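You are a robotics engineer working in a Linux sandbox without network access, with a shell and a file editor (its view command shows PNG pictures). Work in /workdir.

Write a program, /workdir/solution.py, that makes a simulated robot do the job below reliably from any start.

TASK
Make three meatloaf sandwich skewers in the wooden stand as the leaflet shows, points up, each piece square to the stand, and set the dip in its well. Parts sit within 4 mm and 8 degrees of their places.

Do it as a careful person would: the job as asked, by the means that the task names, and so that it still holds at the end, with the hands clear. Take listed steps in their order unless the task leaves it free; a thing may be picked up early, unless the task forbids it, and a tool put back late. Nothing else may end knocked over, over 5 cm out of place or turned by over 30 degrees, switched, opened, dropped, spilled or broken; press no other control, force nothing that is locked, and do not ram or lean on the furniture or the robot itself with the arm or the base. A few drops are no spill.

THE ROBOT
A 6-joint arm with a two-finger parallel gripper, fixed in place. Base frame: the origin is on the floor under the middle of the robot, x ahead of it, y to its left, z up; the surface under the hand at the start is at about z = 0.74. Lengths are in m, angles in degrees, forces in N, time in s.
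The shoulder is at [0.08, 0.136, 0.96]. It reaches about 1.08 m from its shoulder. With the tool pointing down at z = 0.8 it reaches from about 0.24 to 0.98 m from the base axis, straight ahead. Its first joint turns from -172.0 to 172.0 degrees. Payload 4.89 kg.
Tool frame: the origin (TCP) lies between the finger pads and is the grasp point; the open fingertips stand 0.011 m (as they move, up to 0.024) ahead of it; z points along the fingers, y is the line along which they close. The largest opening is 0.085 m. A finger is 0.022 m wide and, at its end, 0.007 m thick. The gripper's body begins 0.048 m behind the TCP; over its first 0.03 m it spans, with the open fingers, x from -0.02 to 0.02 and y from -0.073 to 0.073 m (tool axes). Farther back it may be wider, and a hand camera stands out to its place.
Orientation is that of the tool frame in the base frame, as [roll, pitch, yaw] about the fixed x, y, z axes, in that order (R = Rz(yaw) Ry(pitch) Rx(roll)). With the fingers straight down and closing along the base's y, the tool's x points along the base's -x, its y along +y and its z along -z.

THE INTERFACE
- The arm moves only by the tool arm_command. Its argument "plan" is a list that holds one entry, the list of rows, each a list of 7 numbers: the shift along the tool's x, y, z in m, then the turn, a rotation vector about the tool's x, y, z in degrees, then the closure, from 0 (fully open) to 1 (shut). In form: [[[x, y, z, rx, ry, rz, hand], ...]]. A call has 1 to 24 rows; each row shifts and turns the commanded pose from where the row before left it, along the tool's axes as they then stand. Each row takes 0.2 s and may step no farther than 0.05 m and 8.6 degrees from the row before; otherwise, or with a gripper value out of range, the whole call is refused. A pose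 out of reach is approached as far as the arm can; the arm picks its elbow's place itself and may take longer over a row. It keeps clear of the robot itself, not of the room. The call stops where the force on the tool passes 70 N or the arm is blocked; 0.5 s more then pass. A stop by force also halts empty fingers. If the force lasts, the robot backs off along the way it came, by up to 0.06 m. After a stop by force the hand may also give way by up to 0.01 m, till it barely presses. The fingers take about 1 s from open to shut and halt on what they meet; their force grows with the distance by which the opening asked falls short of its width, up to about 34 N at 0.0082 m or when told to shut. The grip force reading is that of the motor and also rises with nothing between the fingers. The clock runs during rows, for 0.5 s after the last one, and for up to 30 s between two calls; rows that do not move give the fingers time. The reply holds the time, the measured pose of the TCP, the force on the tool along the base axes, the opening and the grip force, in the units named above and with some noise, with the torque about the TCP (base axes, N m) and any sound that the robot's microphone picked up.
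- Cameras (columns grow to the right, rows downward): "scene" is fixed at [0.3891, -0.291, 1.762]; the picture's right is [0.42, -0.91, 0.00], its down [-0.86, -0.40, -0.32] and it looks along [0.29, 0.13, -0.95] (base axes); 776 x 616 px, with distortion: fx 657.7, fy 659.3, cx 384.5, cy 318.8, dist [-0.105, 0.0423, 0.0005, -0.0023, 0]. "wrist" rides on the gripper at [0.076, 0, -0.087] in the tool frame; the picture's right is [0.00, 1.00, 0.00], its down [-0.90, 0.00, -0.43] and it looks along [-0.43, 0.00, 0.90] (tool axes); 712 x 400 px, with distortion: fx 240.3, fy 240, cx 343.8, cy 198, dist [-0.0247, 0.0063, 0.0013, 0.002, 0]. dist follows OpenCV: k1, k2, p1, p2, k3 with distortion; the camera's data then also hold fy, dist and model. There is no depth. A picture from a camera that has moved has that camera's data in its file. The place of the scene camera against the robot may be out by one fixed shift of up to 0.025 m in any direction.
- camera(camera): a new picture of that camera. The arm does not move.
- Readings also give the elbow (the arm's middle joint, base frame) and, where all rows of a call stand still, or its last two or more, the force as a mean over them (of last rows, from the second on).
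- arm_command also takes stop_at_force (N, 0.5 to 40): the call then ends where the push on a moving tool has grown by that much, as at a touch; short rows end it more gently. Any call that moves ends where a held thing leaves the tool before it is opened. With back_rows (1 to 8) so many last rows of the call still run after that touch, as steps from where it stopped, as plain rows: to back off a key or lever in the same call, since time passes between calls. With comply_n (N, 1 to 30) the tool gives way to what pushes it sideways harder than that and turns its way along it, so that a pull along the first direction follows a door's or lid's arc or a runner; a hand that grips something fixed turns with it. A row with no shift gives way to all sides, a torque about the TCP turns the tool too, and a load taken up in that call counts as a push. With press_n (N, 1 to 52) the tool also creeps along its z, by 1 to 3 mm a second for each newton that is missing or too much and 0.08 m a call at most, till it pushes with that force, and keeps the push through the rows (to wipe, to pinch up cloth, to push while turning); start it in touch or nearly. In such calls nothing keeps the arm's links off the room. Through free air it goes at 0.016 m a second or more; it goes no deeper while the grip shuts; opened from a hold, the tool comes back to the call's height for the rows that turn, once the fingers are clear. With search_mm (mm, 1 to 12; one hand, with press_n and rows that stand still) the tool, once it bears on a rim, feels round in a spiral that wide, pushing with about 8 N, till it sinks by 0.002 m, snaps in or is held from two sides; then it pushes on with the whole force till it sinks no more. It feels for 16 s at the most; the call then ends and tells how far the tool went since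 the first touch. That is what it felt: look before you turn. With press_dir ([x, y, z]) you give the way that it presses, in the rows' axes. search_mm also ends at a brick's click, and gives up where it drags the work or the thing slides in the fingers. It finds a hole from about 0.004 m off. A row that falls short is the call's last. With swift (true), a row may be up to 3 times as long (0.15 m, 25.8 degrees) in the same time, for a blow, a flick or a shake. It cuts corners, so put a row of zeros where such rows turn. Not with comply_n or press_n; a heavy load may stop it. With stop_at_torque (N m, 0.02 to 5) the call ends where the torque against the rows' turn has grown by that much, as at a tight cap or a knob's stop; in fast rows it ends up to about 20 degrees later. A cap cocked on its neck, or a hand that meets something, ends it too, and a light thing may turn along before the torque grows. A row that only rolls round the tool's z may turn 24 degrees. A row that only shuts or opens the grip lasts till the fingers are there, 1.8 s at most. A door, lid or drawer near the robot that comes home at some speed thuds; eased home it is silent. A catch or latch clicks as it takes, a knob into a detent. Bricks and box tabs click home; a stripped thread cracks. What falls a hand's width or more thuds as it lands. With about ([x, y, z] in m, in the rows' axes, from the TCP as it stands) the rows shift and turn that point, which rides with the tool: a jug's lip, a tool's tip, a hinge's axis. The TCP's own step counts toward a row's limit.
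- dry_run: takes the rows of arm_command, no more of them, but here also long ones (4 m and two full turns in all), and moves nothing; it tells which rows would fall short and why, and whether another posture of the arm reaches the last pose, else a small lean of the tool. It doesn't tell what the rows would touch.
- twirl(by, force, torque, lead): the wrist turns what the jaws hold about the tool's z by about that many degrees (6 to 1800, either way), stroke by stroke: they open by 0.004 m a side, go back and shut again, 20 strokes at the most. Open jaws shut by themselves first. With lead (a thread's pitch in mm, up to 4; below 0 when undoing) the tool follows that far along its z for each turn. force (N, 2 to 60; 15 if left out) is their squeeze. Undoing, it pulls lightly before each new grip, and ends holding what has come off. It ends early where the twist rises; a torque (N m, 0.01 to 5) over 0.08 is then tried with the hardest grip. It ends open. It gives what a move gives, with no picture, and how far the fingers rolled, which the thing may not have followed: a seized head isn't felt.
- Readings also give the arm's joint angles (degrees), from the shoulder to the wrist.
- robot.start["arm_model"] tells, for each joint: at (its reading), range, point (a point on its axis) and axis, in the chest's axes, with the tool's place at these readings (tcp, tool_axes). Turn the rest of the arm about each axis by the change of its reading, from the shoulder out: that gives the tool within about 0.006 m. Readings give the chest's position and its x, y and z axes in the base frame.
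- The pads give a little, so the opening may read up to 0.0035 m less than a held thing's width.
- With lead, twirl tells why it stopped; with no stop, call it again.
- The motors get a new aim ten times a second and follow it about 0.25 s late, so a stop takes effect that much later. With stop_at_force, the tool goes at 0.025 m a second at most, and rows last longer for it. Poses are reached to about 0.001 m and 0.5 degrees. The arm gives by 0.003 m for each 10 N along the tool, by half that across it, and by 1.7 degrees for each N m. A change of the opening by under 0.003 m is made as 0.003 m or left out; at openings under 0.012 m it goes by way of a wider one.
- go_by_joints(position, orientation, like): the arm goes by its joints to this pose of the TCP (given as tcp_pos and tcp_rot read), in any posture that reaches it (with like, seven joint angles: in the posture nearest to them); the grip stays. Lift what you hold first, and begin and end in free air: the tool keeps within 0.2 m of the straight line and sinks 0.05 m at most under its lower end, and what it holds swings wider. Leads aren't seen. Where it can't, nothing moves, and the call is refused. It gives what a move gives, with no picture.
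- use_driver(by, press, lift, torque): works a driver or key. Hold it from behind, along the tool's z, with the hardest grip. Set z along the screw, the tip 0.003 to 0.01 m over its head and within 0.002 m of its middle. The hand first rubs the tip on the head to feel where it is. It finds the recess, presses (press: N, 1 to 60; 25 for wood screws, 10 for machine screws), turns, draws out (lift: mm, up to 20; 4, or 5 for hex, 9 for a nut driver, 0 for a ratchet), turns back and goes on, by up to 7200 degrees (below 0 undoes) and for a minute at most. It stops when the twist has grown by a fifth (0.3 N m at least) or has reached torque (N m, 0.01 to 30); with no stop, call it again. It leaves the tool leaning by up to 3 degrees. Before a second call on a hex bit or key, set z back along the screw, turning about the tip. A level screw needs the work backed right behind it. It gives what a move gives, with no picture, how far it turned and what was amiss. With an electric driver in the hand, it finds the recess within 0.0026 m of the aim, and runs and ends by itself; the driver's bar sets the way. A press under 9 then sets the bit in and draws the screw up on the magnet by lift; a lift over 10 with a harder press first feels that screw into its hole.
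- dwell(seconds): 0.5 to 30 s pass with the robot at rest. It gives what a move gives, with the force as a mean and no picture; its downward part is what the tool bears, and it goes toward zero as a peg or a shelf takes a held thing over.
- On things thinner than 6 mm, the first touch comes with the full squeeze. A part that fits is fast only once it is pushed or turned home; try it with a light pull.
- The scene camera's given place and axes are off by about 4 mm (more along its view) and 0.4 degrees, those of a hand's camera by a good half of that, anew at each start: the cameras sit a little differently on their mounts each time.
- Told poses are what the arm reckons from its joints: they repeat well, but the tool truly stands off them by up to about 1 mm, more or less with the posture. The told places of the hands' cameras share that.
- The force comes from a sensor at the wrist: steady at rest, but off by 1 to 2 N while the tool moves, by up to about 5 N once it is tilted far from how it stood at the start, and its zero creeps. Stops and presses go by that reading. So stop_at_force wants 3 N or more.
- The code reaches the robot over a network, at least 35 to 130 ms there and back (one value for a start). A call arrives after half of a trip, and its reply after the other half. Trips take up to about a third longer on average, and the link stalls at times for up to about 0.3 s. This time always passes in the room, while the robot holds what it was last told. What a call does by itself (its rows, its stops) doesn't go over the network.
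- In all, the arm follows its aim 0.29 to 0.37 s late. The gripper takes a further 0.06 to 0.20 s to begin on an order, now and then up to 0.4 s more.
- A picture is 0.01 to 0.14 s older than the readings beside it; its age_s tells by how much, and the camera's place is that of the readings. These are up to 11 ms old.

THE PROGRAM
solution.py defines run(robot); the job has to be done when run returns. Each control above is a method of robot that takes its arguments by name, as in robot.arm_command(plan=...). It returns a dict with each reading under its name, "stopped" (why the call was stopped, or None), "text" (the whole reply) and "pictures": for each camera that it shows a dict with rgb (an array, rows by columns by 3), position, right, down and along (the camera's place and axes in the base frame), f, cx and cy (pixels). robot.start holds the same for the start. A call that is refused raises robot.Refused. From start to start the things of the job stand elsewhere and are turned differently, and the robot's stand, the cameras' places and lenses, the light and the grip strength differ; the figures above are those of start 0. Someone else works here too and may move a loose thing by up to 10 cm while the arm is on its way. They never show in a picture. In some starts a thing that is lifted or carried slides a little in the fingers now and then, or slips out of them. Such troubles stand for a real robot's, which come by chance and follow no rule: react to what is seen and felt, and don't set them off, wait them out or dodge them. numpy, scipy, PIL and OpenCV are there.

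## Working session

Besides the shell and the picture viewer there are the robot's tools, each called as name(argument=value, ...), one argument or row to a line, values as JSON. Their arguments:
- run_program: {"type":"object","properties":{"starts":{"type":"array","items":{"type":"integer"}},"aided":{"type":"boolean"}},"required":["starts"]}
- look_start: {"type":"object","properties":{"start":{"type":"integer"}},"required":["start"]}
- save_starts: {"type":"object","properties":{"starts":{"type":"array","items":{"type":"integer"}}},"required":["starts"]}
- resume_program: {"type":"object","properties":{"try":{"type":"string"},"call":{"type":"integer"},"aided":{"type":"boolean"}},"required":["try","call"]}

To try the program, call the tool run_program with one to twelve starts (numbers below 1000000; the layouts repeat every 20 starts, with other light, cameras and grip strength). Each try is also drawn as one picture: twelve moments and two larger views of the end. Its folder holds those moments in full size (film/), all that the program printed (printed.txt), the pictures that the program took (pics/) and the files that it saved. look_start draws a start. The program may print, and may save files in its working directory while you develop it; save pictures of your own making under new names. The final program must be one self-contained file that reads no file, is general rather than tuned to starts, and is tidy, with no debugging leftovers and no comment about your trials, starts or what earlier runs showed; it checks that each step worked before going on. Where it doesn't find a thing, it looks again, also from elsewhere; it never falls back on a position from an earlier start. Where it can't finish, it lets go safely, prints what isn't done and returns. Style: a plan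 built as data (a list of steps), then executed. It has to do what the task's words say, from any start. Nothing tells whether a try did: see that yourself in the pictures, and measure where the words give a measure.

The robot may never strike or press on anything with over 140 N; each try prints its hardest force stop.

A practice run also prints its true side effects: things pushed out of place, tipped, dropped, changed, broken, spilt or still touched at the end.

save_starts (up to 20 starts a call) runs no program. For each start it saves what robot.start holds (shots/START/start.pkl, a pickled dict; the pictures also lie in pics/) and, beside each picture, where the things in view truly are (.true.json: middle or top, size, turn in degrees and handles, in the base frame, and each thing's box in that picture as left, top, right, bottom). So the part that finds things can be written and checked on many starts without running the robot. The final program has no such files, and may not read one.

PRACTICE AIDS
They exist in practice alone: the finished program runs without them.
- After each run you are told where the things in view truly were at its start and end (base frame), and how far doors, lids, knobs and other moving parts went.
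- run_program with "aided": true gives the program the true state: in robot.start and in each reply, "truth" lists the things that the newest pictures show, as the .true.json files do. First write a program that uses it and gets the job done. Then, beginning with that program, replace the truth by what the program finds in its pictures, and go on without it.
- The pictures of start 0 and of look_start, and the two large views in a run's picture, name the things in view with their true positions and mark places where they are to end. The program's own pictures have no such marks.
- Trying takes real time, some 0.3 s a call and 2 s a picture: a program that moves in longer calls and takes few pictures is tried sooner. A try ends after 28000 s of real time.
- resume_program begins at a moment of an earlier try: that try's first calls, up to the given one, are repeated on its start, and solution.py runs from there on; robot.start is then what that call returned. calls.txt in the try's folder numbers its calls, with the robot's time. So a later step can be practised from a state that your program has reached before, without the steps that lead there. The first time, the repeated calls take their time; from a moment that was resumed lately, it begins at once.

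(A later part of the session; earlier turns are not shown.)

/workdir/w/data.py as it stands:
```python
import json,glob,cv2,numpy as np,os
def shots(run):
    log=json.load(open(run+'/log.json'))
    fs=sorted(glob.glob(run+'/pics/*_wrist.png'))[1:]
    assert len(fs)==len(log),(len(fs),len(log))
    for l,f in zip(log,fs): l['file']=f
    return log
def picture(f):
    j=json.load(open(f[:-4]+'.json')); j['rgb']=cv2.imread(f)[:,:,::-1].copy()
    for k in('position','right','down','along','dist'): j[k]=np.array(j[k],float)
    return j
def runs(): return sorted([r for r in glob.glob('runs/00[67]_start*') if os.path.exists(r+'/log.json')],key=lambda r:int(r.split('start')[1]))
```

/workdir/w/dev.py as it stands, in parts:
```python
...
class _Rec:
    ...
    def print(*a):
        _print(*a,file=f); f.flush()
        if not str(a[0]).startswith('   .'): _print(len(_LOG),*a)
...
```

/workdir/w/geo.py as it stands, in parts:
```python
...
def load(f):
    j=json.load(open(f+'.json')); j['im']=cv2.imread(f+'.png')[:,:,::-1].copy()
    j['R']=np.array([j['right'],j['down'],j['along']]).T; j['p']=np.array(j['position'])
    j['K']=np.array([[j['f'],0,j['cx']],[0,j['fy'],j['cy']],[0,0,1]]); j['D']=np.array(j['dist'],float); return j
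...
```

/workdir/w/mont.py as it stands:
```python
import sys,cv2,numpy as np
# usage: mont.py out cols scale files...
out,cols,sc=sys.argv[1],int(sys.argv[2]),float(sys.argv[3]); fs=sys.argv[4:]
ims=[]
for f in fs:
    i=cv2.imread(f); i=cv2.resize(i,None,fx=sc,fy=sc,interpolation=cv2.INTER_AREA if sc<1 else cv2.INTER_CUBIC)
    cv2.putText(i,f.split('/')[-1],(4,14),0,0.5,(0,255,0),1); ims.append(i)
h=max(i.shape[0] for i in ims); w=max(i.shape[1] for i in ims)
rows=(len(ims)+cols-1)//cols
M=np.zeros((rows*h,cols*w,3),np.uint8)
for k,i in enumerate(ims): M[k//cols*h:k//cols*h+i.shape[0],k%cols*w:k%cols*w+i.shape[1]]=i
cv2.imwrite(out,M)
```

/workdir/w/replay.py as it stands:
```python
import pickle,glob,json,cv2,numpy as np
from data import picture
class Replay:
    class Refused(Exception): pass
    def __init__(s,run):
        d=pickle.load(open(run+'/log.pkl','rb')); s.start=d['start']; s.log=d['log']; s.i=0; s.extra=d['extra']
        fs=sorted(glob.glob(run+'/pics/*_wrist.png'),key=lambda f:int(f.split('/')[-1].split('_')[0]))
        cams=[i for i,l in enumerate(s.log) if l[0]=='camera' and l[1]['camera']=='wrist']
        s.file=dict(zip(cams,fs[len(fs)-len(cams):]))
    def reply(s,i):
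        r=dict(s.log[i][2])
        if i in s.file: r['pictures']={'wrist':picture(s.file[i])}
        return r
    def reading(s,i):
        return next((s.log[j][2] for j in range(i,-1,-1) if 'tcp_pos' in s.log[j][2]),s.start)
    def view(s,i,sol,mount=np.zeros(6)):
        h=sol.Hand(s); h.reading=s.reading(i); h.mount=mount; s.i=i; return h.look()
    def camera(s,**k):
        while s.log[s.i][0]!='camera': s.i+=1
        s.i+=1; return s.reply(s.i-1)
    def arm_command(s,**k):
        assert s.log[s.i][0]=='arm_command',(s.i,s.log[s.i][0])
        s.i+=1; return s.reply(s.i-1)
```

```bash
cd /workdir && cat > w/show.py <<'EOF'
import sys,pickle,numpy as np
r=sys.argv[1]; a,b=int(sys.argv[2]),int(sys.argv[3]); name=sys.argv[4] if len(sys.argv)>4 else None
sys.path.insert(0,'w')
from replay import Replay
R=Replay(r)
for i in range(a,min(b+1,len(R.log))):
    n,k,v=R.log[i]
    if n=='arm_command': print(i,len(k['plan'][0]),'rows ask %.1f'%((1-k['plan'][0][-1][6])*85),{x:y for x,y in k.items() if x!='plan'},v['clock'],v['tcp_pos'],v['force'],v['width'],v['finger_force'],(v['stopped'] or '')[:70],{x:v[x] for x in v if 'sound' in x and v[x]})
    else: print(i,n,R.file.get(i,'').split('/')[-1],[(t['name'][:6],t['centre'],t['size'],t['yaw'],t.get('tilt')) for t in v.get('truth',[]) if name and name in t['name']])
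EOF
python3 w/show.py runs/009_start40 340 345 tomato; python3 w/show.py runs/009_start40 627 632 toast | cut -c1-420; python3 w/show.py runs/009_start40 641 646 | cut -c1-400;  python3 w/show.py runs/009_start40 385 392 cheese; python3 w/show.py runs/009_start53 353 358 tomato; python3 w/show.py runs/009_start53 367 371 tomato; python3 w/show.py runs/009_start53 381 408 tomato
```

```text
340 camera 384_wrist.png [('tomato', [0.501, -0.298, 0.757], [0.047, 0.045, 0.01], -113.0, 0)]
341 5 rows ask 58.0 {'stop_at_force': 3.5} 496.9 [0.5001, -0.2975, 0.7915] [0.0, -0.2, 0.1] 0.0576 0.0  {}
342 15 rows ask 58.0 {'stop_at_force': 3.5} 500.6 [0.5003, -0.2975, 0.7754] [-0.1, 0.2, 0.3] 0.0576 0.1  {}
343 2 rows ask 43.3 {} 502.4 [0.5004, -0.2976, 0.7759] [-0.3, 0.3, 0.0] 0.0436 0.0 stopped in row 2: the held thing left the tool; the commanded pose is  {}
344 2 rows ask 58.0 {} 503.7 [0.5004, -0.2976, 0.7759] [0.1, 0.1, 0.2] 0.0576 0.1  {}
345 2 rows ask 58.0 {} 504.9 [0.5003, -0.2975, 0.8079] [-0.3, -0.3, -0.5] 0.0576 0.1  {}
627 camera 682_wrist.png [('toast ', [0.659, 0.008, 0.823], [0.046, 0.046, 0.014], 90.0, 0), ('toast ', [0.66, -0.136, 0.783], [0.046, 0.046, 0.014], -180.0, 0), ('toast ', [0.778, 0.036, 0.759], [0.046, 0.046, 0.014], -39.0, 0), ('toast ', [0.66, -0.064, 0.783], [0.046, 0.046, 0.014], -180.0, 0), ('toast ', [0.66, 0.008, 0.783], [0.046, 0.046, 0.014], 90.0, 0), ('toast ', [0.659, -0.065, 0.823], [0.046, 0.046, 0.014
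628 5 rows ask 58.0 {'stop_at_force': 3.5} 921.2 [0.7773, 0.036, 0.7931] [0.4, -0.3, 0.1] 0.0584 0.0  {}
629 15 rows ask 58.0 {'stop_at_force': 3.5} 925.0 [0.7771, 0.0363, 0.7778] [0.1, 0.2, 0.2] 0.0584 0.1  {}
630 2 rows ask 43.3 {} 927.4 [0.7771, 0.0363, 0.7781] [-0.3, -0.1, 0.6] 0.0432 0.1 stopped in row 2: the held thing left the tool; the commanded pose is  {}
631 2 rows ask 58.0 {} 928.9 [0.7771, 0.0363, 0.7781] [-0.3, 0.0, 0.8] 0.0584 0.1  {}
632 2 rows ask 58.0 {} 930.0 [0.7776, 0.036, 0.8098] [-0.3, 0.4, -0.5] 0.0584 0.0  {}
641 camera 697_wrist.png []
642 5 rows ask 58.0 {'stop_at_force': 3.5} 943.3 [0.7764, 0.0356, 0.7921] [0.1, 0.2, 0.3] 0.0584 0.1  {}
643 15 rows ask 58.0 {'stop_at_force': 3.5} 947.1 [0.7766, 0.0355, 0.7765] [0.2, 0.3, 0.0] 0.0584 0.1  {}
644 2 rows ask 43.3 {} 948.6 [0.7766, 0.0355, 0.7766] [-0.1, 0.3, 0.4] 0.0436 1.0  {}
645 2 rows ask 58.0 {} 950.1 [0.7766, 0.0355, 0.7766] [0.0, 0.4, 0.2] 0.0584 0.0  {}
646 2 rows ask 58.0 {} 951.2 [0.7772, 0.0363, 0.8086] [0.5, 0.7, -0.1] 0.0584 0.1  {}
385 camera 431_wrist.png [('cheese', [0.778, -0.449, 0.757], [0.047, 0.047, 0.01], -13.0, 0)]
386 5 rows ask 59.0 {'stop_at_force': 3.5} 564.2 [0.7781, -0.4482, 0.7918] [0.0, -0.2, -0.1] 0.0592 0.0  {}
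387 15 rows ask 59.0 {'stop_at_force': 3.5} 567.9 [0.7775, -0.4486, 0.7749] [-0.4, 0.5, 0.1] 0.0592 0.0  {}
388 2 rows ask 44.3 {} 569.4 [0.7776, -0.4485, 0.7751] [-0.3, 0.4, 0.7] 0.046 6.6  {}
389 4 rows ask 44.3 {} 570.9 [0.7775, -0.4482, 0.8063] [-0.4, -0.7, -0.4] 0.044 0.1 stopped in row 4: the held thing left the tool; the commanded pose is  {}
390 7 rows ask 44.3 {} 573.0 [0.7692, -0.4436, 1.055] [-0.1, -0.3, -0.5] 0.044 0.0  {}
391 17 rows ask 44.3 {} 577.1 [0.5996, 0.2253, 1.0545] [0.3, -0.2, -0.1] 0.044 0.0  {}
392 camera 439_wrist.png [('cheese', [0.778, -0.449, 0.757], [0.047, 0.047, 0.01], -13.0, 0)]
353 camera 398_wrist.png [('tomato', [0.792, -0.579, 0.745], [0.047, 0.045, 0.01], -175.0, 0)]
354 5 rows ask 58.0 {'stop_at_force': 3.5} 553.0 [0.7915, -0.5773, 0.7824] [-1.3, -0.8, 0.0] 0.0581 0.1  {}
355 15 rows ask 58.0 {'stop_at_force': 3.5} 556.9 [0.7914, -0.5777, 0.7667] [-1.2, -0.8, -0.2] 0.0581 0.0  {}
356 2 rows ask 43.3 {} 558.8 [0.7914, -0.5776, 0.7662] [-1.5, -0.6, -0.4] 0.0441 0.5 stopped in row 2: the held thing left the tool; the commanded pose is  {}
357 2 rows ask 58.0 {} 560.4 [0.7914, -0.5776, 0.7662] [-1.4, -0.9, -0.4] 0.0581 0.1  {}
358 2 rows ask 58.0 {} 561.7 [0.7917, -0.5775, 0.7984] [-1.4, -0.5, -0.6] 0.0581 0.0  {}
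367 camera 413_wrist.png [('tomato', [0.792, -0.579, 0.745], [0.047, 0.045, 0.01], -169.0, 0)]
368 5 rows ask 58.0 {'stop_at_force': 3.5} 580.7 [0.7921, -0.5778, 0.7822] [-1.4, -0.3, -0.2] 0.0581 0.0  {}
369 15 rows ask 58.0 {'stop_at_force': 3.5} 584.6 [0.7928, -0.5782, 0.7663] [-1.2, -0.3, -0.3] 0.0581 0.1  {}
370 2 rows ask 43.3 {} 586.2 [0.7928, -0.5782, 0.7668] [-1.0, -0.5, 0.8] 0.0437 1.6  {}
371 2 rows ask 58.0 {} 587.8 [0.7928, -0.5782, 0.7668] [-1.0, -0.4, 0.0] 0.0585 0.0  {}
381 camera 428_wrist.png [('tomato', [0.793, -0.579, 0.745], [0.047, 0.045, 0.01], -169.0, 0)]
382 5 rows ask 58.0 {'stop_at_force': 3.5} 607.6 [0.7925, -0.577, 0.7823] [-1.5, -0.4, 0.0] 0.0585 0.2  {}
383 15 rows ask 58.0 {'stop_at_force': 3.5} 611.5 [0.7929, -0.5778, 0.767] [-1.0, -0.2, 0.1] 0.0585 0.1  {}
384 2 rows ask 43.3 {} 613.1 [0.7929, -0.5777, 0.7674] [-1.3, 0.0, 1.1] 0.0441 1.2  {}
385 4 rows ask 43.3 {} 614.8 [0.7926, -0.5772, 0.7985] [-1.2, -0.5, -0.7] 0.0441 0.8  {}
386 camera 433_wrist.png [('tomato', [0.793, -0.578, 0.776], [0.047, 0.045, 0.01], -169.0, 0)]
387 2 rows ask 43.3 {} 616.2 [0.7929, -0.5773, 0.8227] [-1.1, 0.1, -0.7] 0.0441 0.8  {}
388 4 rows ask 43.3 {} 617.9 [0.7556, -0.5043, 0.8227] [-1.1, 0.0, -0.6] 0.0441 1.6  {}
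389 2 rows ask 43.3 {} 619.1 [0.7557, -0.5046, 0.809] [-1.3, 0.4, -0.4] 0.0441 1.0  {}
390 camera 438_wrist.png [('tomato', [0.758, -0.506, 0.787], [0.047, 0.045, 0.01], -154.0, 3)]
391 7 rows ask 43.3 {'stop_at_force': 3.5} 621.5 [0.7557, -0.5047, 0.7836] [-1.3, -0.4, -0.5] 0.0441 0.7  {}
392 6 rows ask 43.3 {'stop_at_force': 3.5} 623.5 [0.7556, -0.5047, 0.7783] [-1.1, -0.1, 0.8] 0.0441 1.2  {}
393 2 rows ask 54.0 {} 625.0 [0.7559, -0.5048, 0.7776] [-1.2, -0.4, 0.2] 0.0538 0.0  {}
394 4 rows ask 54.0 {} 626.6 [0.7556, -0.5046, 0.8093] [-1.4, -0.1, -0.7] 0.0538 0.0  {}
395 4 rows ask 54.0 {} 628.3 [0.7556, -0.5044, 0.9061] [-1.1, 0.0, -0.5] 0.0538 0.2  {}
396 12 rows ask 54.0 {} 631.6 [0.7507, -0.5559, 0.9056] [-0.6, 0.4, -0.8] 0.0538 0.2  {}
397 camera 445_wrist.png [('tomato', [0.758, -0.506, 0.757], [0.047, 0.045, 0.01], -154.0, 0)]
398 6 rows ask 54.0 {} 633.8 [0.7608, -0.414, 0.9059] [-0.6, -0.5, 0.4] 0.0538 0.0  {}
399 camera 447_wrist.png [('tomato', [0.758, -0.506, 0.757], [0.047, 0.045, 0.01], -154.0, 0)]
400 2 rows ask 58.0 {} 635.9 [0.7607, -0.414, 0.9059] [-0.5, -0.1, 0.4] 0.0581 0.0  {}
401 4 rows ask 58.0 {} 637.5 [0.7569, -0.506, 0.9058] [-1.0, 0.4, 0.2] 0.0581 0.0  {}
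402 4 rows ask 58.0 {} 639.2 [0.7577, -0.5051, 0.8075] [-0.6, -0.6, -0.1] 0.0581 0.1  {}
403 camera 451_wrist.png [('tomato', [0.758, -0.506, 0.757], [0.047, 0.045, 0.01], -154.0, 0)]
404 5 rows ask 58.0 {'stop_at_force': 3.5} 641.2 [0.7581, -0.5055, 0.7919] [-0.8, -0.1, 0.4] 0.0581 0.1  {}
405 15 rows ask 58.0 {'stop_at_force': 3.5} 645.0 [0.7585, -0.5055, 0.7767] [-0.5, 0.3, 0.0] 0.0581 0.1  {}
406 2 rows ask 43.3 {} 646.8 [0.7585, -0.5055, 0.7763] [-0.5, -0.4, 0.4] 0.0437 1.2 stopped in row 2: the held thing left the tool; the commanded pose is  {}
407 2 rows ask 58.0 {} 648.4 [0.7585, -0.5055, 0.7764] [-0.4, -0.5, 0.6] 0.0585 0.0  {}
408 2 rows ask 58.0 {} 649.6 [0.7582, -0.5053, 0.808] [-0.8, -0.1, -0.1] 0.0585 0.0  {}
```

```bash
cd /workdir && python3 w/mont.py w/a.png 2 1.0 runs/009_start40/pics/682_wrist.png runs/009_start40/pics/697_wrist.png runs/009_start40/pics/384_wrist.png runs/009_start53/pics/433_wrist.png; python3 - <<'EOF'
import pickle
d=pickle.load(open('/workdir/runs/009_start40/log.pkl','rb'))
for i in (343,630,644,658,389): print(i,d['log'][i][2]['text'],'\n')
EOF
```

```text
343 clock: 502.4
tcp_pos: [0.5004, -0.2976, 0.7759]
tcp_rot: [-180.0, -0.1, 180.0]
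force: [-0.3, 0.3, 0.0]
mean force: [-0.24, 0.18, 0.55]
wrist_torque: [-0.01, -0.04, 0.0]
width: 0.0436
finger_force: 0.0
joint angles: [-48.6, 26.7, 0.0, 118.5, 145.0, 90.1, -48.6]
elbow: [0.1911, -0.138, 1.3401]
joints allow a turn about the tool's z of: [220.0, -120.0]
chest position: [-0.0001, 0.0001, 0.9599]
chest axes: [[1.0, 0.0, 0.0], [0.0, 1.0, 0.0], [0.0, 0.0, 1.0]]
stopped in row 2: the held thing left the tool; the commanded pose is now the measured one 

630 clock: 927.4
tcp_pos: [0.7771, 0.0363, 0.7781]
tcp_rot: [179.9, 0.0, 140.9]
force: [-0.3, -0.1, 0.6]
mean force: [0.03, 0.25, 0.55]
wrist_torque: [0.03, -0.05, 0.02]
width: 0.0432
finger_force: 0.1
joint angles: [-7.9, 44.5, 0.0, 83.8, 128.3, 89.9, 31.2]
elbow: [0.3558, -0.0339, 1.2629]
joints allow a turn about the tool's z of: [140.0, -200.0]
chest position: [-0.0001, 0.0001, 0.9599]
chest axes: [[1.0, 0.0, 0.0], [0.0, 1.0, 0.0], [0.0, 0.0, 1.0]]
stopped in row 2: the held thing left the tool; the commanded pose is now the measured one 

644 clock: 948.6
tcp_pos: [0.7766, 0.0355, 0.7766]
tcp_rot: [179.9, 0.1, 140.7]
force: [-0.1, 0.3, 0.4]
mean force: [-0.04, 0.28, 0.13]
wrist_torque: [-0.01, -0.03, 0.02]
width: 0.0436
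finger_force: 1.0
joint angles: [-7.9, 44.5, 0.0, 84.1, 128.8, 90.0, 31.4]
elbow: [0.3561, -0.0341, 1.263]
joints allow a turn about the tool's z of: [140.0, -200.0]
chest position: [-0.0001, 0.0001, 0.9599]
chest axes: [[1.0, 0.0, 0.0], [0.0, 1.0, 0.0], [0.0, 0.0, 1.0]] 

658 clock: 969.5
tcp_pos: [0.776, 0.0357, 0.777]
tcp_rot: [179.8, -0.1, 139.5]
force: [0.3, 0.5, 0.9]
mean force: [0.06, 0.46, 0.81]
wrist_torque: [-0.04, 0.03, 0.01]
width: 0.0436
finger_force: 0.5
joint angles: [-8.0, 44.4, 0.0, 84.1, 128.6, 89.8, 32.5]
elbow: [0.356, -0.034, 1.263]
joints allow a turn about the tool's z of: [140.0, -200.0]
chest position: [-0.0001, 0.0001, 0.9599]
chest axes: [[1.0, 0.0, 0.0], [0.0, 1.0, 0.0], [0.0, 0.0, 1.0]] 

389 clock: 570.9
tcp_pos: [0.7775, -0.4482, 0.8063]
tcp_rot: [180.0, -0.1, 166.9]
force: [-0.4, -0.7, -0.4]
wrist_torque: [0.12, -0.07, 0.0]
width: 0.044
finger_force: 0.1
joint angles: [-41.1, 59.3, 0.0, 49.9, 109.1, 90.0, -28.0]
elbow: [0.34, -0.2349, 1.1769]
joints allow a turn about the tool's z of: [200.0, -140.0]
chest position: [-0.0001, 0.0001, 0.9599]
chest axes: [[1.0, 0.0, 0.0], [0.0, 1.0, 0.0], [0.0, 0.0, 1.0]]
stopped in row 4: the held thing left the tool; the commanded pose is now the measured one 
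```

View /workdir/w/a.png

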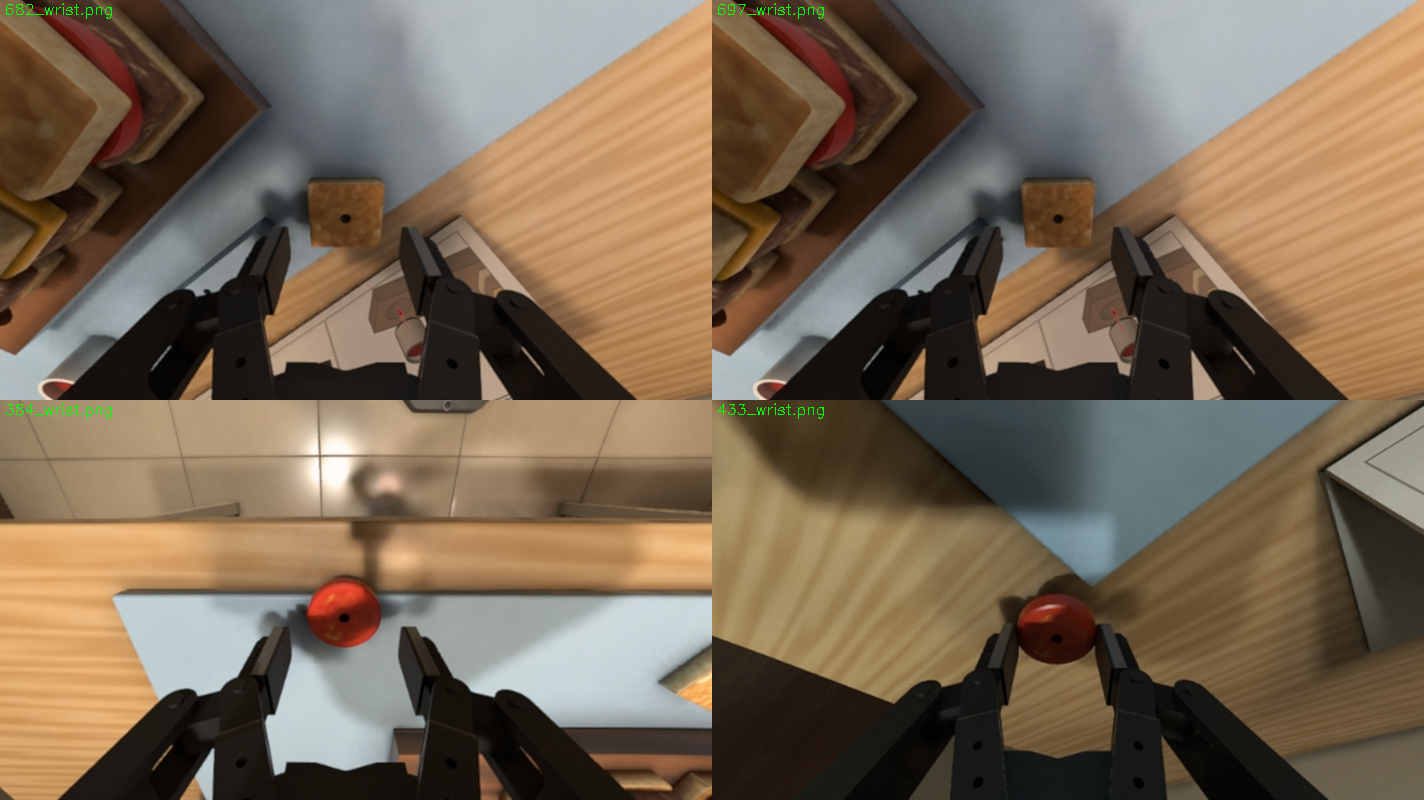

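```bash
cd /workdir && grep -n "" runs/009_start40/calls.txt | sed -n 626,633p | cut -c1-140; cat > solution.py <<'EOF'
def run(robot):
    def op(w,n=2):
        r=robot.arm_command(plan=[[[0,0,0,0,0,0,1-w/85.]]*n]); print(w,r['width'],r['finger_force'],r['force'],r['stopped']); return r
    print(robot.start['tcp_pos'],robot.start['width'])
    for w in (43.3,42.3,41.5,44.5):
        op(w); op(w,4)
        r=robot.camera(camera='wrist'); print([(t['centre'],t['yaw'],t.get('tilt')) for t in r['truth'] if 'toast' in t['name'] and t['centre'][0]>.74])
        op(52)
EOF
```

```text
626:626 917.9 s arm_command
627:627 919.4 s arm_command
628:628 919.5 s camera
629:629 921.2 s arm_command
630:630 925.0 s arm_command
631:631 927.4 s arm_command
632:632 928.9 s arm_command
633:633 930.0 s arm_command
```

resume_program(
  try="009_start40",
  call=630,
  aided=true,
)

```text
start 40: the program ran to its end; ended at 944 s after 16 calls; force stops 0; side effects: none; picture: runs/010_start40/film.png
truly, at the start (base frame, m): dip pot middle [0.753, -0.241, 0.771], turned 58.0 degrees; toast square middle [0.554, -0.021, 0.759], turned 154.0 degrees; toast square middle [0.564, 0.123, 0.759], turned 98.0 degrees; steel skewer middle [0.76, -0.031, 0.804], turned -90.0 degrees; meatloaf square middle [0.567, -0.383, 0.76], turned 43.0 degrees; tomato slice middle [0.501, -0.298, 0.757], turned -113.0 degrees; toast square middle [0.778, 0.036, 0.759], turned -39.0 degrees; toast square middle [0.68, 0.237, 0.759], turned -94.0 degrees; steel skewer middle [0.76, -0.076, 0.804], turned -90.0 degrees; meatloaf square middle [0.564, -0.106, 0.76], turned 68.0 degrees; cheese square middle [0.778, -0.449, 0.757], turned -13.0 degrees; toast square middle [0.648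, 0.132, 0.759], turned 5.0 degrees; toast square middle [0.775, 0.201, 0.759], turned -30.0 degrees; steel skewer middle [0.76, -0.121, 0.804], turned -90.0 degrees; meatloaf square middle [0.668, -0.494, 0.748], turned 48.0 degrees; cucumber slice middle [0.707, -0.318, 0.757], turned -122.0 degrees
truly, at the end (base frame, m): dip pot middle [0.753, -0.241, 0.771], turned 58.0 degrees; toast square middle [0.659, 0.008, 0.823], turned 90.0 degrees; toast square middle [0.66, -0.136, 0.783], turned -180.0 degrees; steel skewer middle [0.66, 0.008, 0.808], turned -90.0 degrees; meatloaf square middle [0.66, -0.137, 0.798], turned 90.0 degrees; tomato slice middle [0.661, 0.009, 0.811], turned -18.0 degrees; toast square middle [0.778, 0.036, 0.759], turned -39.0 degrees; toast square middle [0.66, -0.064, 0.783], turned -180.0 degrees; steel skewer middle [0.659, -0.064, 0.808], turned -90.0 degrees; meatloaf square middle [0.658, 0.009, 0.798], turned -1.0 degrees; cheese square middle [0.66, -0.064, 0.811], turned -89.0 degrees; toast square middle [0.66, 0.008, 0.783], turned 90.0 degrees; toast square middle [0.659, -0.065, 0.823], turned -90.0 degrees; steel skewer middle [0.66, -0.137, 0.808], turned -90.0 degrees; meatloaf square middle [0.66, -0.064, 0.798], turned 0.0 degrees; cucumber slice middle [0.659, -0.136, 0.811], turned -31.0 degrees
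[0.7771, 0.0363, 0.7776] 0.0584
43.3 0.0432 0.2 [-0.3, -0.1, 0.6] stopped in row 2: the held thing left the tool; the commanded pose is now the measured one
43.3 0.0436 1.2 [-0.1, 0.3, 0.6] None
[([0.777, 0.036, 0.759], -39.0, 0)]
52 0.0524 0.1 [-0.1, 0.2, 0.8] None
42.3 0.0436 2.9 [-0.2, 0.5, 0.6] None
42.3 0.0436 3.3 [0.0, 0.5, 0.6] None
[([0.777, 0.036, 0.759], -39.0, 0)]
52 0.0524 0.1 [0.1, 0.2, 0.6] None
41.5 0.0423 3.1 [-0.4, 0.5, 1.3] None
41.5 0.0423 2.8 [-0.4, 0.6, 1.2] None
[([0.777, 0.036, 0.759], -39.0, 0)]
52 0.0524 0.0 [-0.2, 0.4, 0.2] None
44.5 0.0444 0.1 [-0.1, 0.4, 0.4] None
44.5 0.0444 0.0 [0.2, 0.3, 0.6] None
[([0.778, 0.036, 0.759], -39.0, 0)]
52 0.0524 0.0 [0.0, 0.3, 0.7] None
```

```bash
cd /workdir && grep -B3 "not where" runs/009_start51/full.txt runs/009_start53/full.txt | cut -c1-170; python3 w/show.py runs/009_start51 291 291 meat;  python3 w/show.py runs/009_start53 167 167 toast; grep -h "lies_as" runs/009*/full.txt | awk '{printf "%s ",$4}'; echo; grep -h "through" runs/009*/full.txt | awk '{printf "%s ",$4}'; echo;  grep -h "fit_stacked" runs/009*/full.txt | cut -c8-; sed -n '/STEP thread toast on skewer 2 as layer 1/,/STEP thread toast on skewer 3/p' runs/009_start53/full.txt | cut -c1-150
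```

```text
runs/009_start51/full.txt-   . 284 STEP thread meatloaf on skewer 3 as layer 2 431.8
runs/009_start51/full.txt-   . 288 take meatloaf [ 0.7019 -0.525   0.767 ] yaw 80.5 tilt 0.0 heading -9.5 lean 0.0 open 57.0 merit 6.0
runs/009_start51/full.txt-   . 292 lies_as_known 0.77 False
runs/009_start51/full.txt:thread meatloaf on skewer 3 as layer 2: the meatloaf is not where it was
runs/009_start51/full.txt-   . 292 STEP thread meatloaf on skewer 3 as layer 2 441.5
runs/009_start51/full.txt-   . 297 take meatloaf [ 0.7016 -0.525   0.7672] yaw 80.5 tilt 0.0 heading -9.5 lean 0.0 open 57.0 merit 6.0
runs/009_start51/full.txt-   . 301 lies_as_known 0.76 False
runs/009_start51/full.txt:thread meatloaf on skewer 3 as layer 2: the meatloaf is not where it was
runs/009_start51/full.txt-   . 301 STEP thread meatloaf on skewer 3 as layer 2 452.0
runs/009_start51/full.txt-   . 306 take meatloaf [ 0.7016 -0.525   0.7672] yaw 80.2 tilt 0.0 heading -9.8 lean 0.0 open 57.0 merit 6.0
runs/009_start51/full.txt-   . 310 lies_as_known 0.76 False
runs/009_start51/full.txt:thread meatloaf on skewer 3 as layer 2: the meatloaf is not where it was
--
runs/009_start53/full.txt-   . 160 STEP thread toast on skewer 2 as layer 1 237.4
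runs/009_start53/full.txt-   . 164 take toast [0.6662 0.0266 0.7659] yaw 80.8 tilt 0.0 heading -9.3 lean 0.0 open 58.0 merit 6.0
runs/009_start53/full.txt-   . 168 lies_as_known 0.06 False
runs/009_start53/full.txt:thread toast on skewer 2 as layer 1: the toast is not where it was
runs/009_start53/full.txt-   . 168 STEP thread toast on skewer 2 as layer 1 248.4
runs/009_start53/full.txt:   . 173 not where it was toast
291 camera 332_wrist.png [('meatlo', [0.71, -0.214, 0.798], [0.045, 0.045, 0.016], 0.0, 0), ('meatlo', [0.709, -0.143, 0.798], [0.045, 0.045, 0.016], -90.0, 0), ('meatlo', [0.702, -0.526, 0.76], [0.045, 0.045, 0.016], -100.0, 0)]
167 camera 198_wrist.png [('toast ', [0.537, 0.017, 0.759], [0.046, 0.046, 0.014], -172.0, 0), ('toast ', [0.592, 0.149, 0.758], [0.046, 0.046, 0.014], -86.0, 29), ('toast ', [0.735, 0.062, 0.759], [0.046, 0.046, 0.014], -17.0, 0), ('toast ', [0.659, -0.093, 0.783], [0.046, 0.046, 0.014], -88.0, 0), ('toast ', [0.762, -0.024, 0.759], [0.046, 0.046, 0.014], 67.0, 0), ('toast ', [0.553, -0.051, 0.759], [0.046, 0.046, 0.014], 93.0, 0)]
0.6 0.58 0.61 0.68 0.55 0.71 0.66 0.68 0.66 0.64 0.7 0.7 0.7 0.7 0.72 0.64 0.56 0.58 0.49 0.48 0.61 0.59 0.59 0.67 0.74 0.77 0.76 0.76 0.47 0.06 0.58 0.59 0.7 0.7 0.71 0.63 0.64 0.64 0.7 
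[0.6185] [0.6322] [0.3821] [0.5748] [0.6132] [0.622] [0.643] [0.6332] [0.5942] [0.6811] [0.5867] [0.4358] [0.5369] [0.3367] [0.7525] [0.7219] [0.5662] [0.4714] [0.5201] [0.6351] [0.6361] [0.4486] 
0 fit_stacked toast [-0.4312  1.05    0.1875] 0.46875 0.62 [ 0.2989 -0.5874] 0.05
1 fit_stacked toast [0.075 0.825 0.   ] 0.0 0.65 [ 0.3285 -0.5836] 0.08
2 fit_stacked toast [-0.3375  0.45   -0.0938] 0.75 0.69 [ 0.3318 -0.601 ] 0.09
3 fit_stacked meatloaf [-1.5094  2.2875 -0.3094] -0.8671875 0.55 [ 0.3152 -0.2132] 0.02
4 fit_stacked meatloaf [ 0.675  0.6   -0.15 ] -0.75 0.53 [ 0.3145 -0.2211] 0.01
3 fit_stacked meatloaf [ 0.2719  0.9094 -1.5094] 2.4140625 0.51 [ 0.3291 -0.2382] 0.03
8 fit_stacked tomato [0.3   1.575 1.65 ] 0.0 0.65 [ 1.0381 -0.4328] 0.02
9 fit_stacked cheese [-0.3     1.0125 -0.    ] 0.1875 0.72 [ 0.2717 -1.113 ] 0.02
8 fit_stacked cucumber [-0.1125  0.5438 -0.4125] 0.0 0.78 [-0.1136 -0.4347] 0.05
9 fit_stacked toast [-1.4625  0.2906 -0.6469] -0.1640625 0.65 [ 0.3283 -0.5714] 0.07
0 fit_stacked toast [-2.8312 -0.5813  0.7875] 0.421875 0.61 [ 0.3309 -0.5864] 0.08
0 fit_stacked toast [-1.2188  0.225  -0.3937] -0.140625 0.65 [ 0.2741 -0.5041] 0.05
1 fit_stacked toast [-0.0375  0.45   -0.15  ] -1.78125 0.68 [ 0.2841 -0.528 ] 0.03
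2 fit_stacked toast [-1.275   0.15   -0.2344] -0.1875 0.71 [ 0.2915 -0.5533] 0.03
3 fit_stacked meatloaf [-0.6375  0.9    -1.3125] 1.3125 0.55 [ 0.2939 -0.1747] 0.05
4 fit_stacked meatloaf [-0.15  1.35 -0.9 ] 0.9375 0.58 [ 0.2911 -0.1867] 0.03
0 fit_stacked toast [-0.15   -0.4875 -0.6375] 1.40625 0.64 [ 0.2848 -0.5103] 0.05
2 fit_stacked toast [-0.1125  1.425  -0.7688] 1.453125 0.65 [ 0.2901 -0.5321] 0.04
3 fit_stacked toast [-0.525 -0.3   -0.375] -0.328125 0.66 [ 0.3074 -0.5627] 0.05
4 fit_stacked meatloaf [ 0.3375  1.8375 -2.25  ] 0.84375 0.56 [ 0.3091 -0.1763] 0.04
5 fit_stacked meatloaf [ 0.5812 -0.375  -0.9563] 1.40625 0.54 [ 0.3166 -0.1988] 0.03
6 fit_stacked meatloaf [ 0.0188  2.5125 -1.4438] 0.09375 0.57 [ 0.3133 -0.2126] 0.02
   . 160 STEP thread toast on skewer 2 as layer 1 237.4
   . 164 take toast [0.6662 0.0266 0.7659] yaw 80.8 tilt 0.0 heading -9.3 lean 0.0 open 58.0 merit 6.0
   . 168 lies_as_known 0.06 False
thread toast on skewer 2 as layer 1: the toast is not where it was
   . 168 STEP thread toast on skewer 2 as layer 1 248.4
   . 173 not where it was toast
   . 190 look_everywhere 12 []
   . 195 take toast [0.7501 0.0698 0.7661] yaw 70.5 tilt 0.0 heading -19.5 lean 0.0 open 58.0 merit 5.9
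   . 199 lies_as_known 0.58 True
   . 202 grip 0.0449 4.1 [-0.7, 0.2, 0.6]
   . 204 fit_held [1.95 0.   1.75] 0.5
   . 204 load [-1.4616  0.5308 13.4124] moved [-1.0289  0.5308  1.5422] tilt 1.8 0.0449 4.2
   . 207 fit_held [-0.7   0.   -3.25] 0.6
   . 207 load [-1.118   0.6296 12.8617] moved [ 0.3436  0.0988 -0.5507] tilt 1.5 0.0449 4.2
   . 211 through [0.4714] [-0.5, 0.3, 0.1]
   . 213 release [-0.0827  0.3309 11.8464] [-0.8, 0.1, 0.0]
   . 222 fit_stacked toast [-0.1125  1.425  -0.7688] 1.453125 0.65 [ 0.2901 -0.5321] 0.04
   . 222 shaft [0.4 0. ] [-2.2345  1.0313] [0.3346 0.429  0.346 ] [0.336  0.4315 0.3515]
   . 222 STEP thread toast on skewer 3 as layer 1 337.0
```

```bash
cd /workdir && python3 - <<'EOF'
import cv2,numpy as np
fs=['runs/009_start51/pics/332_wrist.png']
import glob,sys
sys.path.insert(0,'w')
from replay import Replay
R=Replay('runs/009_start51')
fs+=[R.file[i] for i in (229,234,237,241,210,148,265)]
ims=[cv2.resize(cv2.imread(f)[150:290,270:420],None,fx=2.4,fy=2.4,interpolation=cv2.INTER_CUBIC) for f in fs]
cv2.imwrite('w/a.png',np.vstack([np.hstack(ims[:4]),np.hstack(ims[4:])]))
EOF
```

```text
(no output)
```

View /workdir/w/a.png

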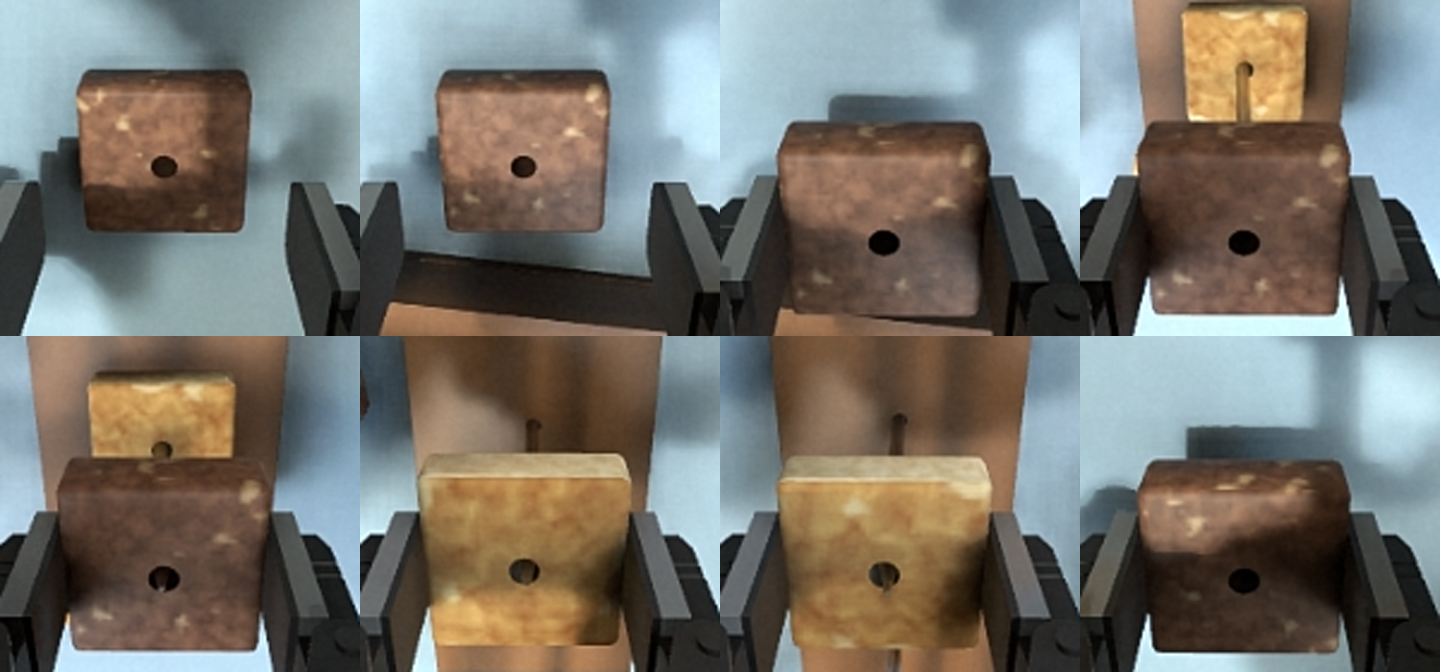

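```bash
cd /workdir && python3 - <<'EOF'
import cv2,numpy as np
import glob,sys
sys.path.insert(0,'w')
from replay import Replay
fs=[]
for r in (40,51,53):
    R=Replay('runs/009_start%d'%r)
    fs+=[R.file[i] for i in (50,52,56)]
ims=[cv2.resize(cv2.imread(f)[120:400,300:390],None,fx=2.0,fy=2.0,interpolation=cv2.INTER_CUBIC) for f in fs]
cv2.imwrite('w/a.png',np.hstack(ims))
EOF
```

```text
(no output)
```

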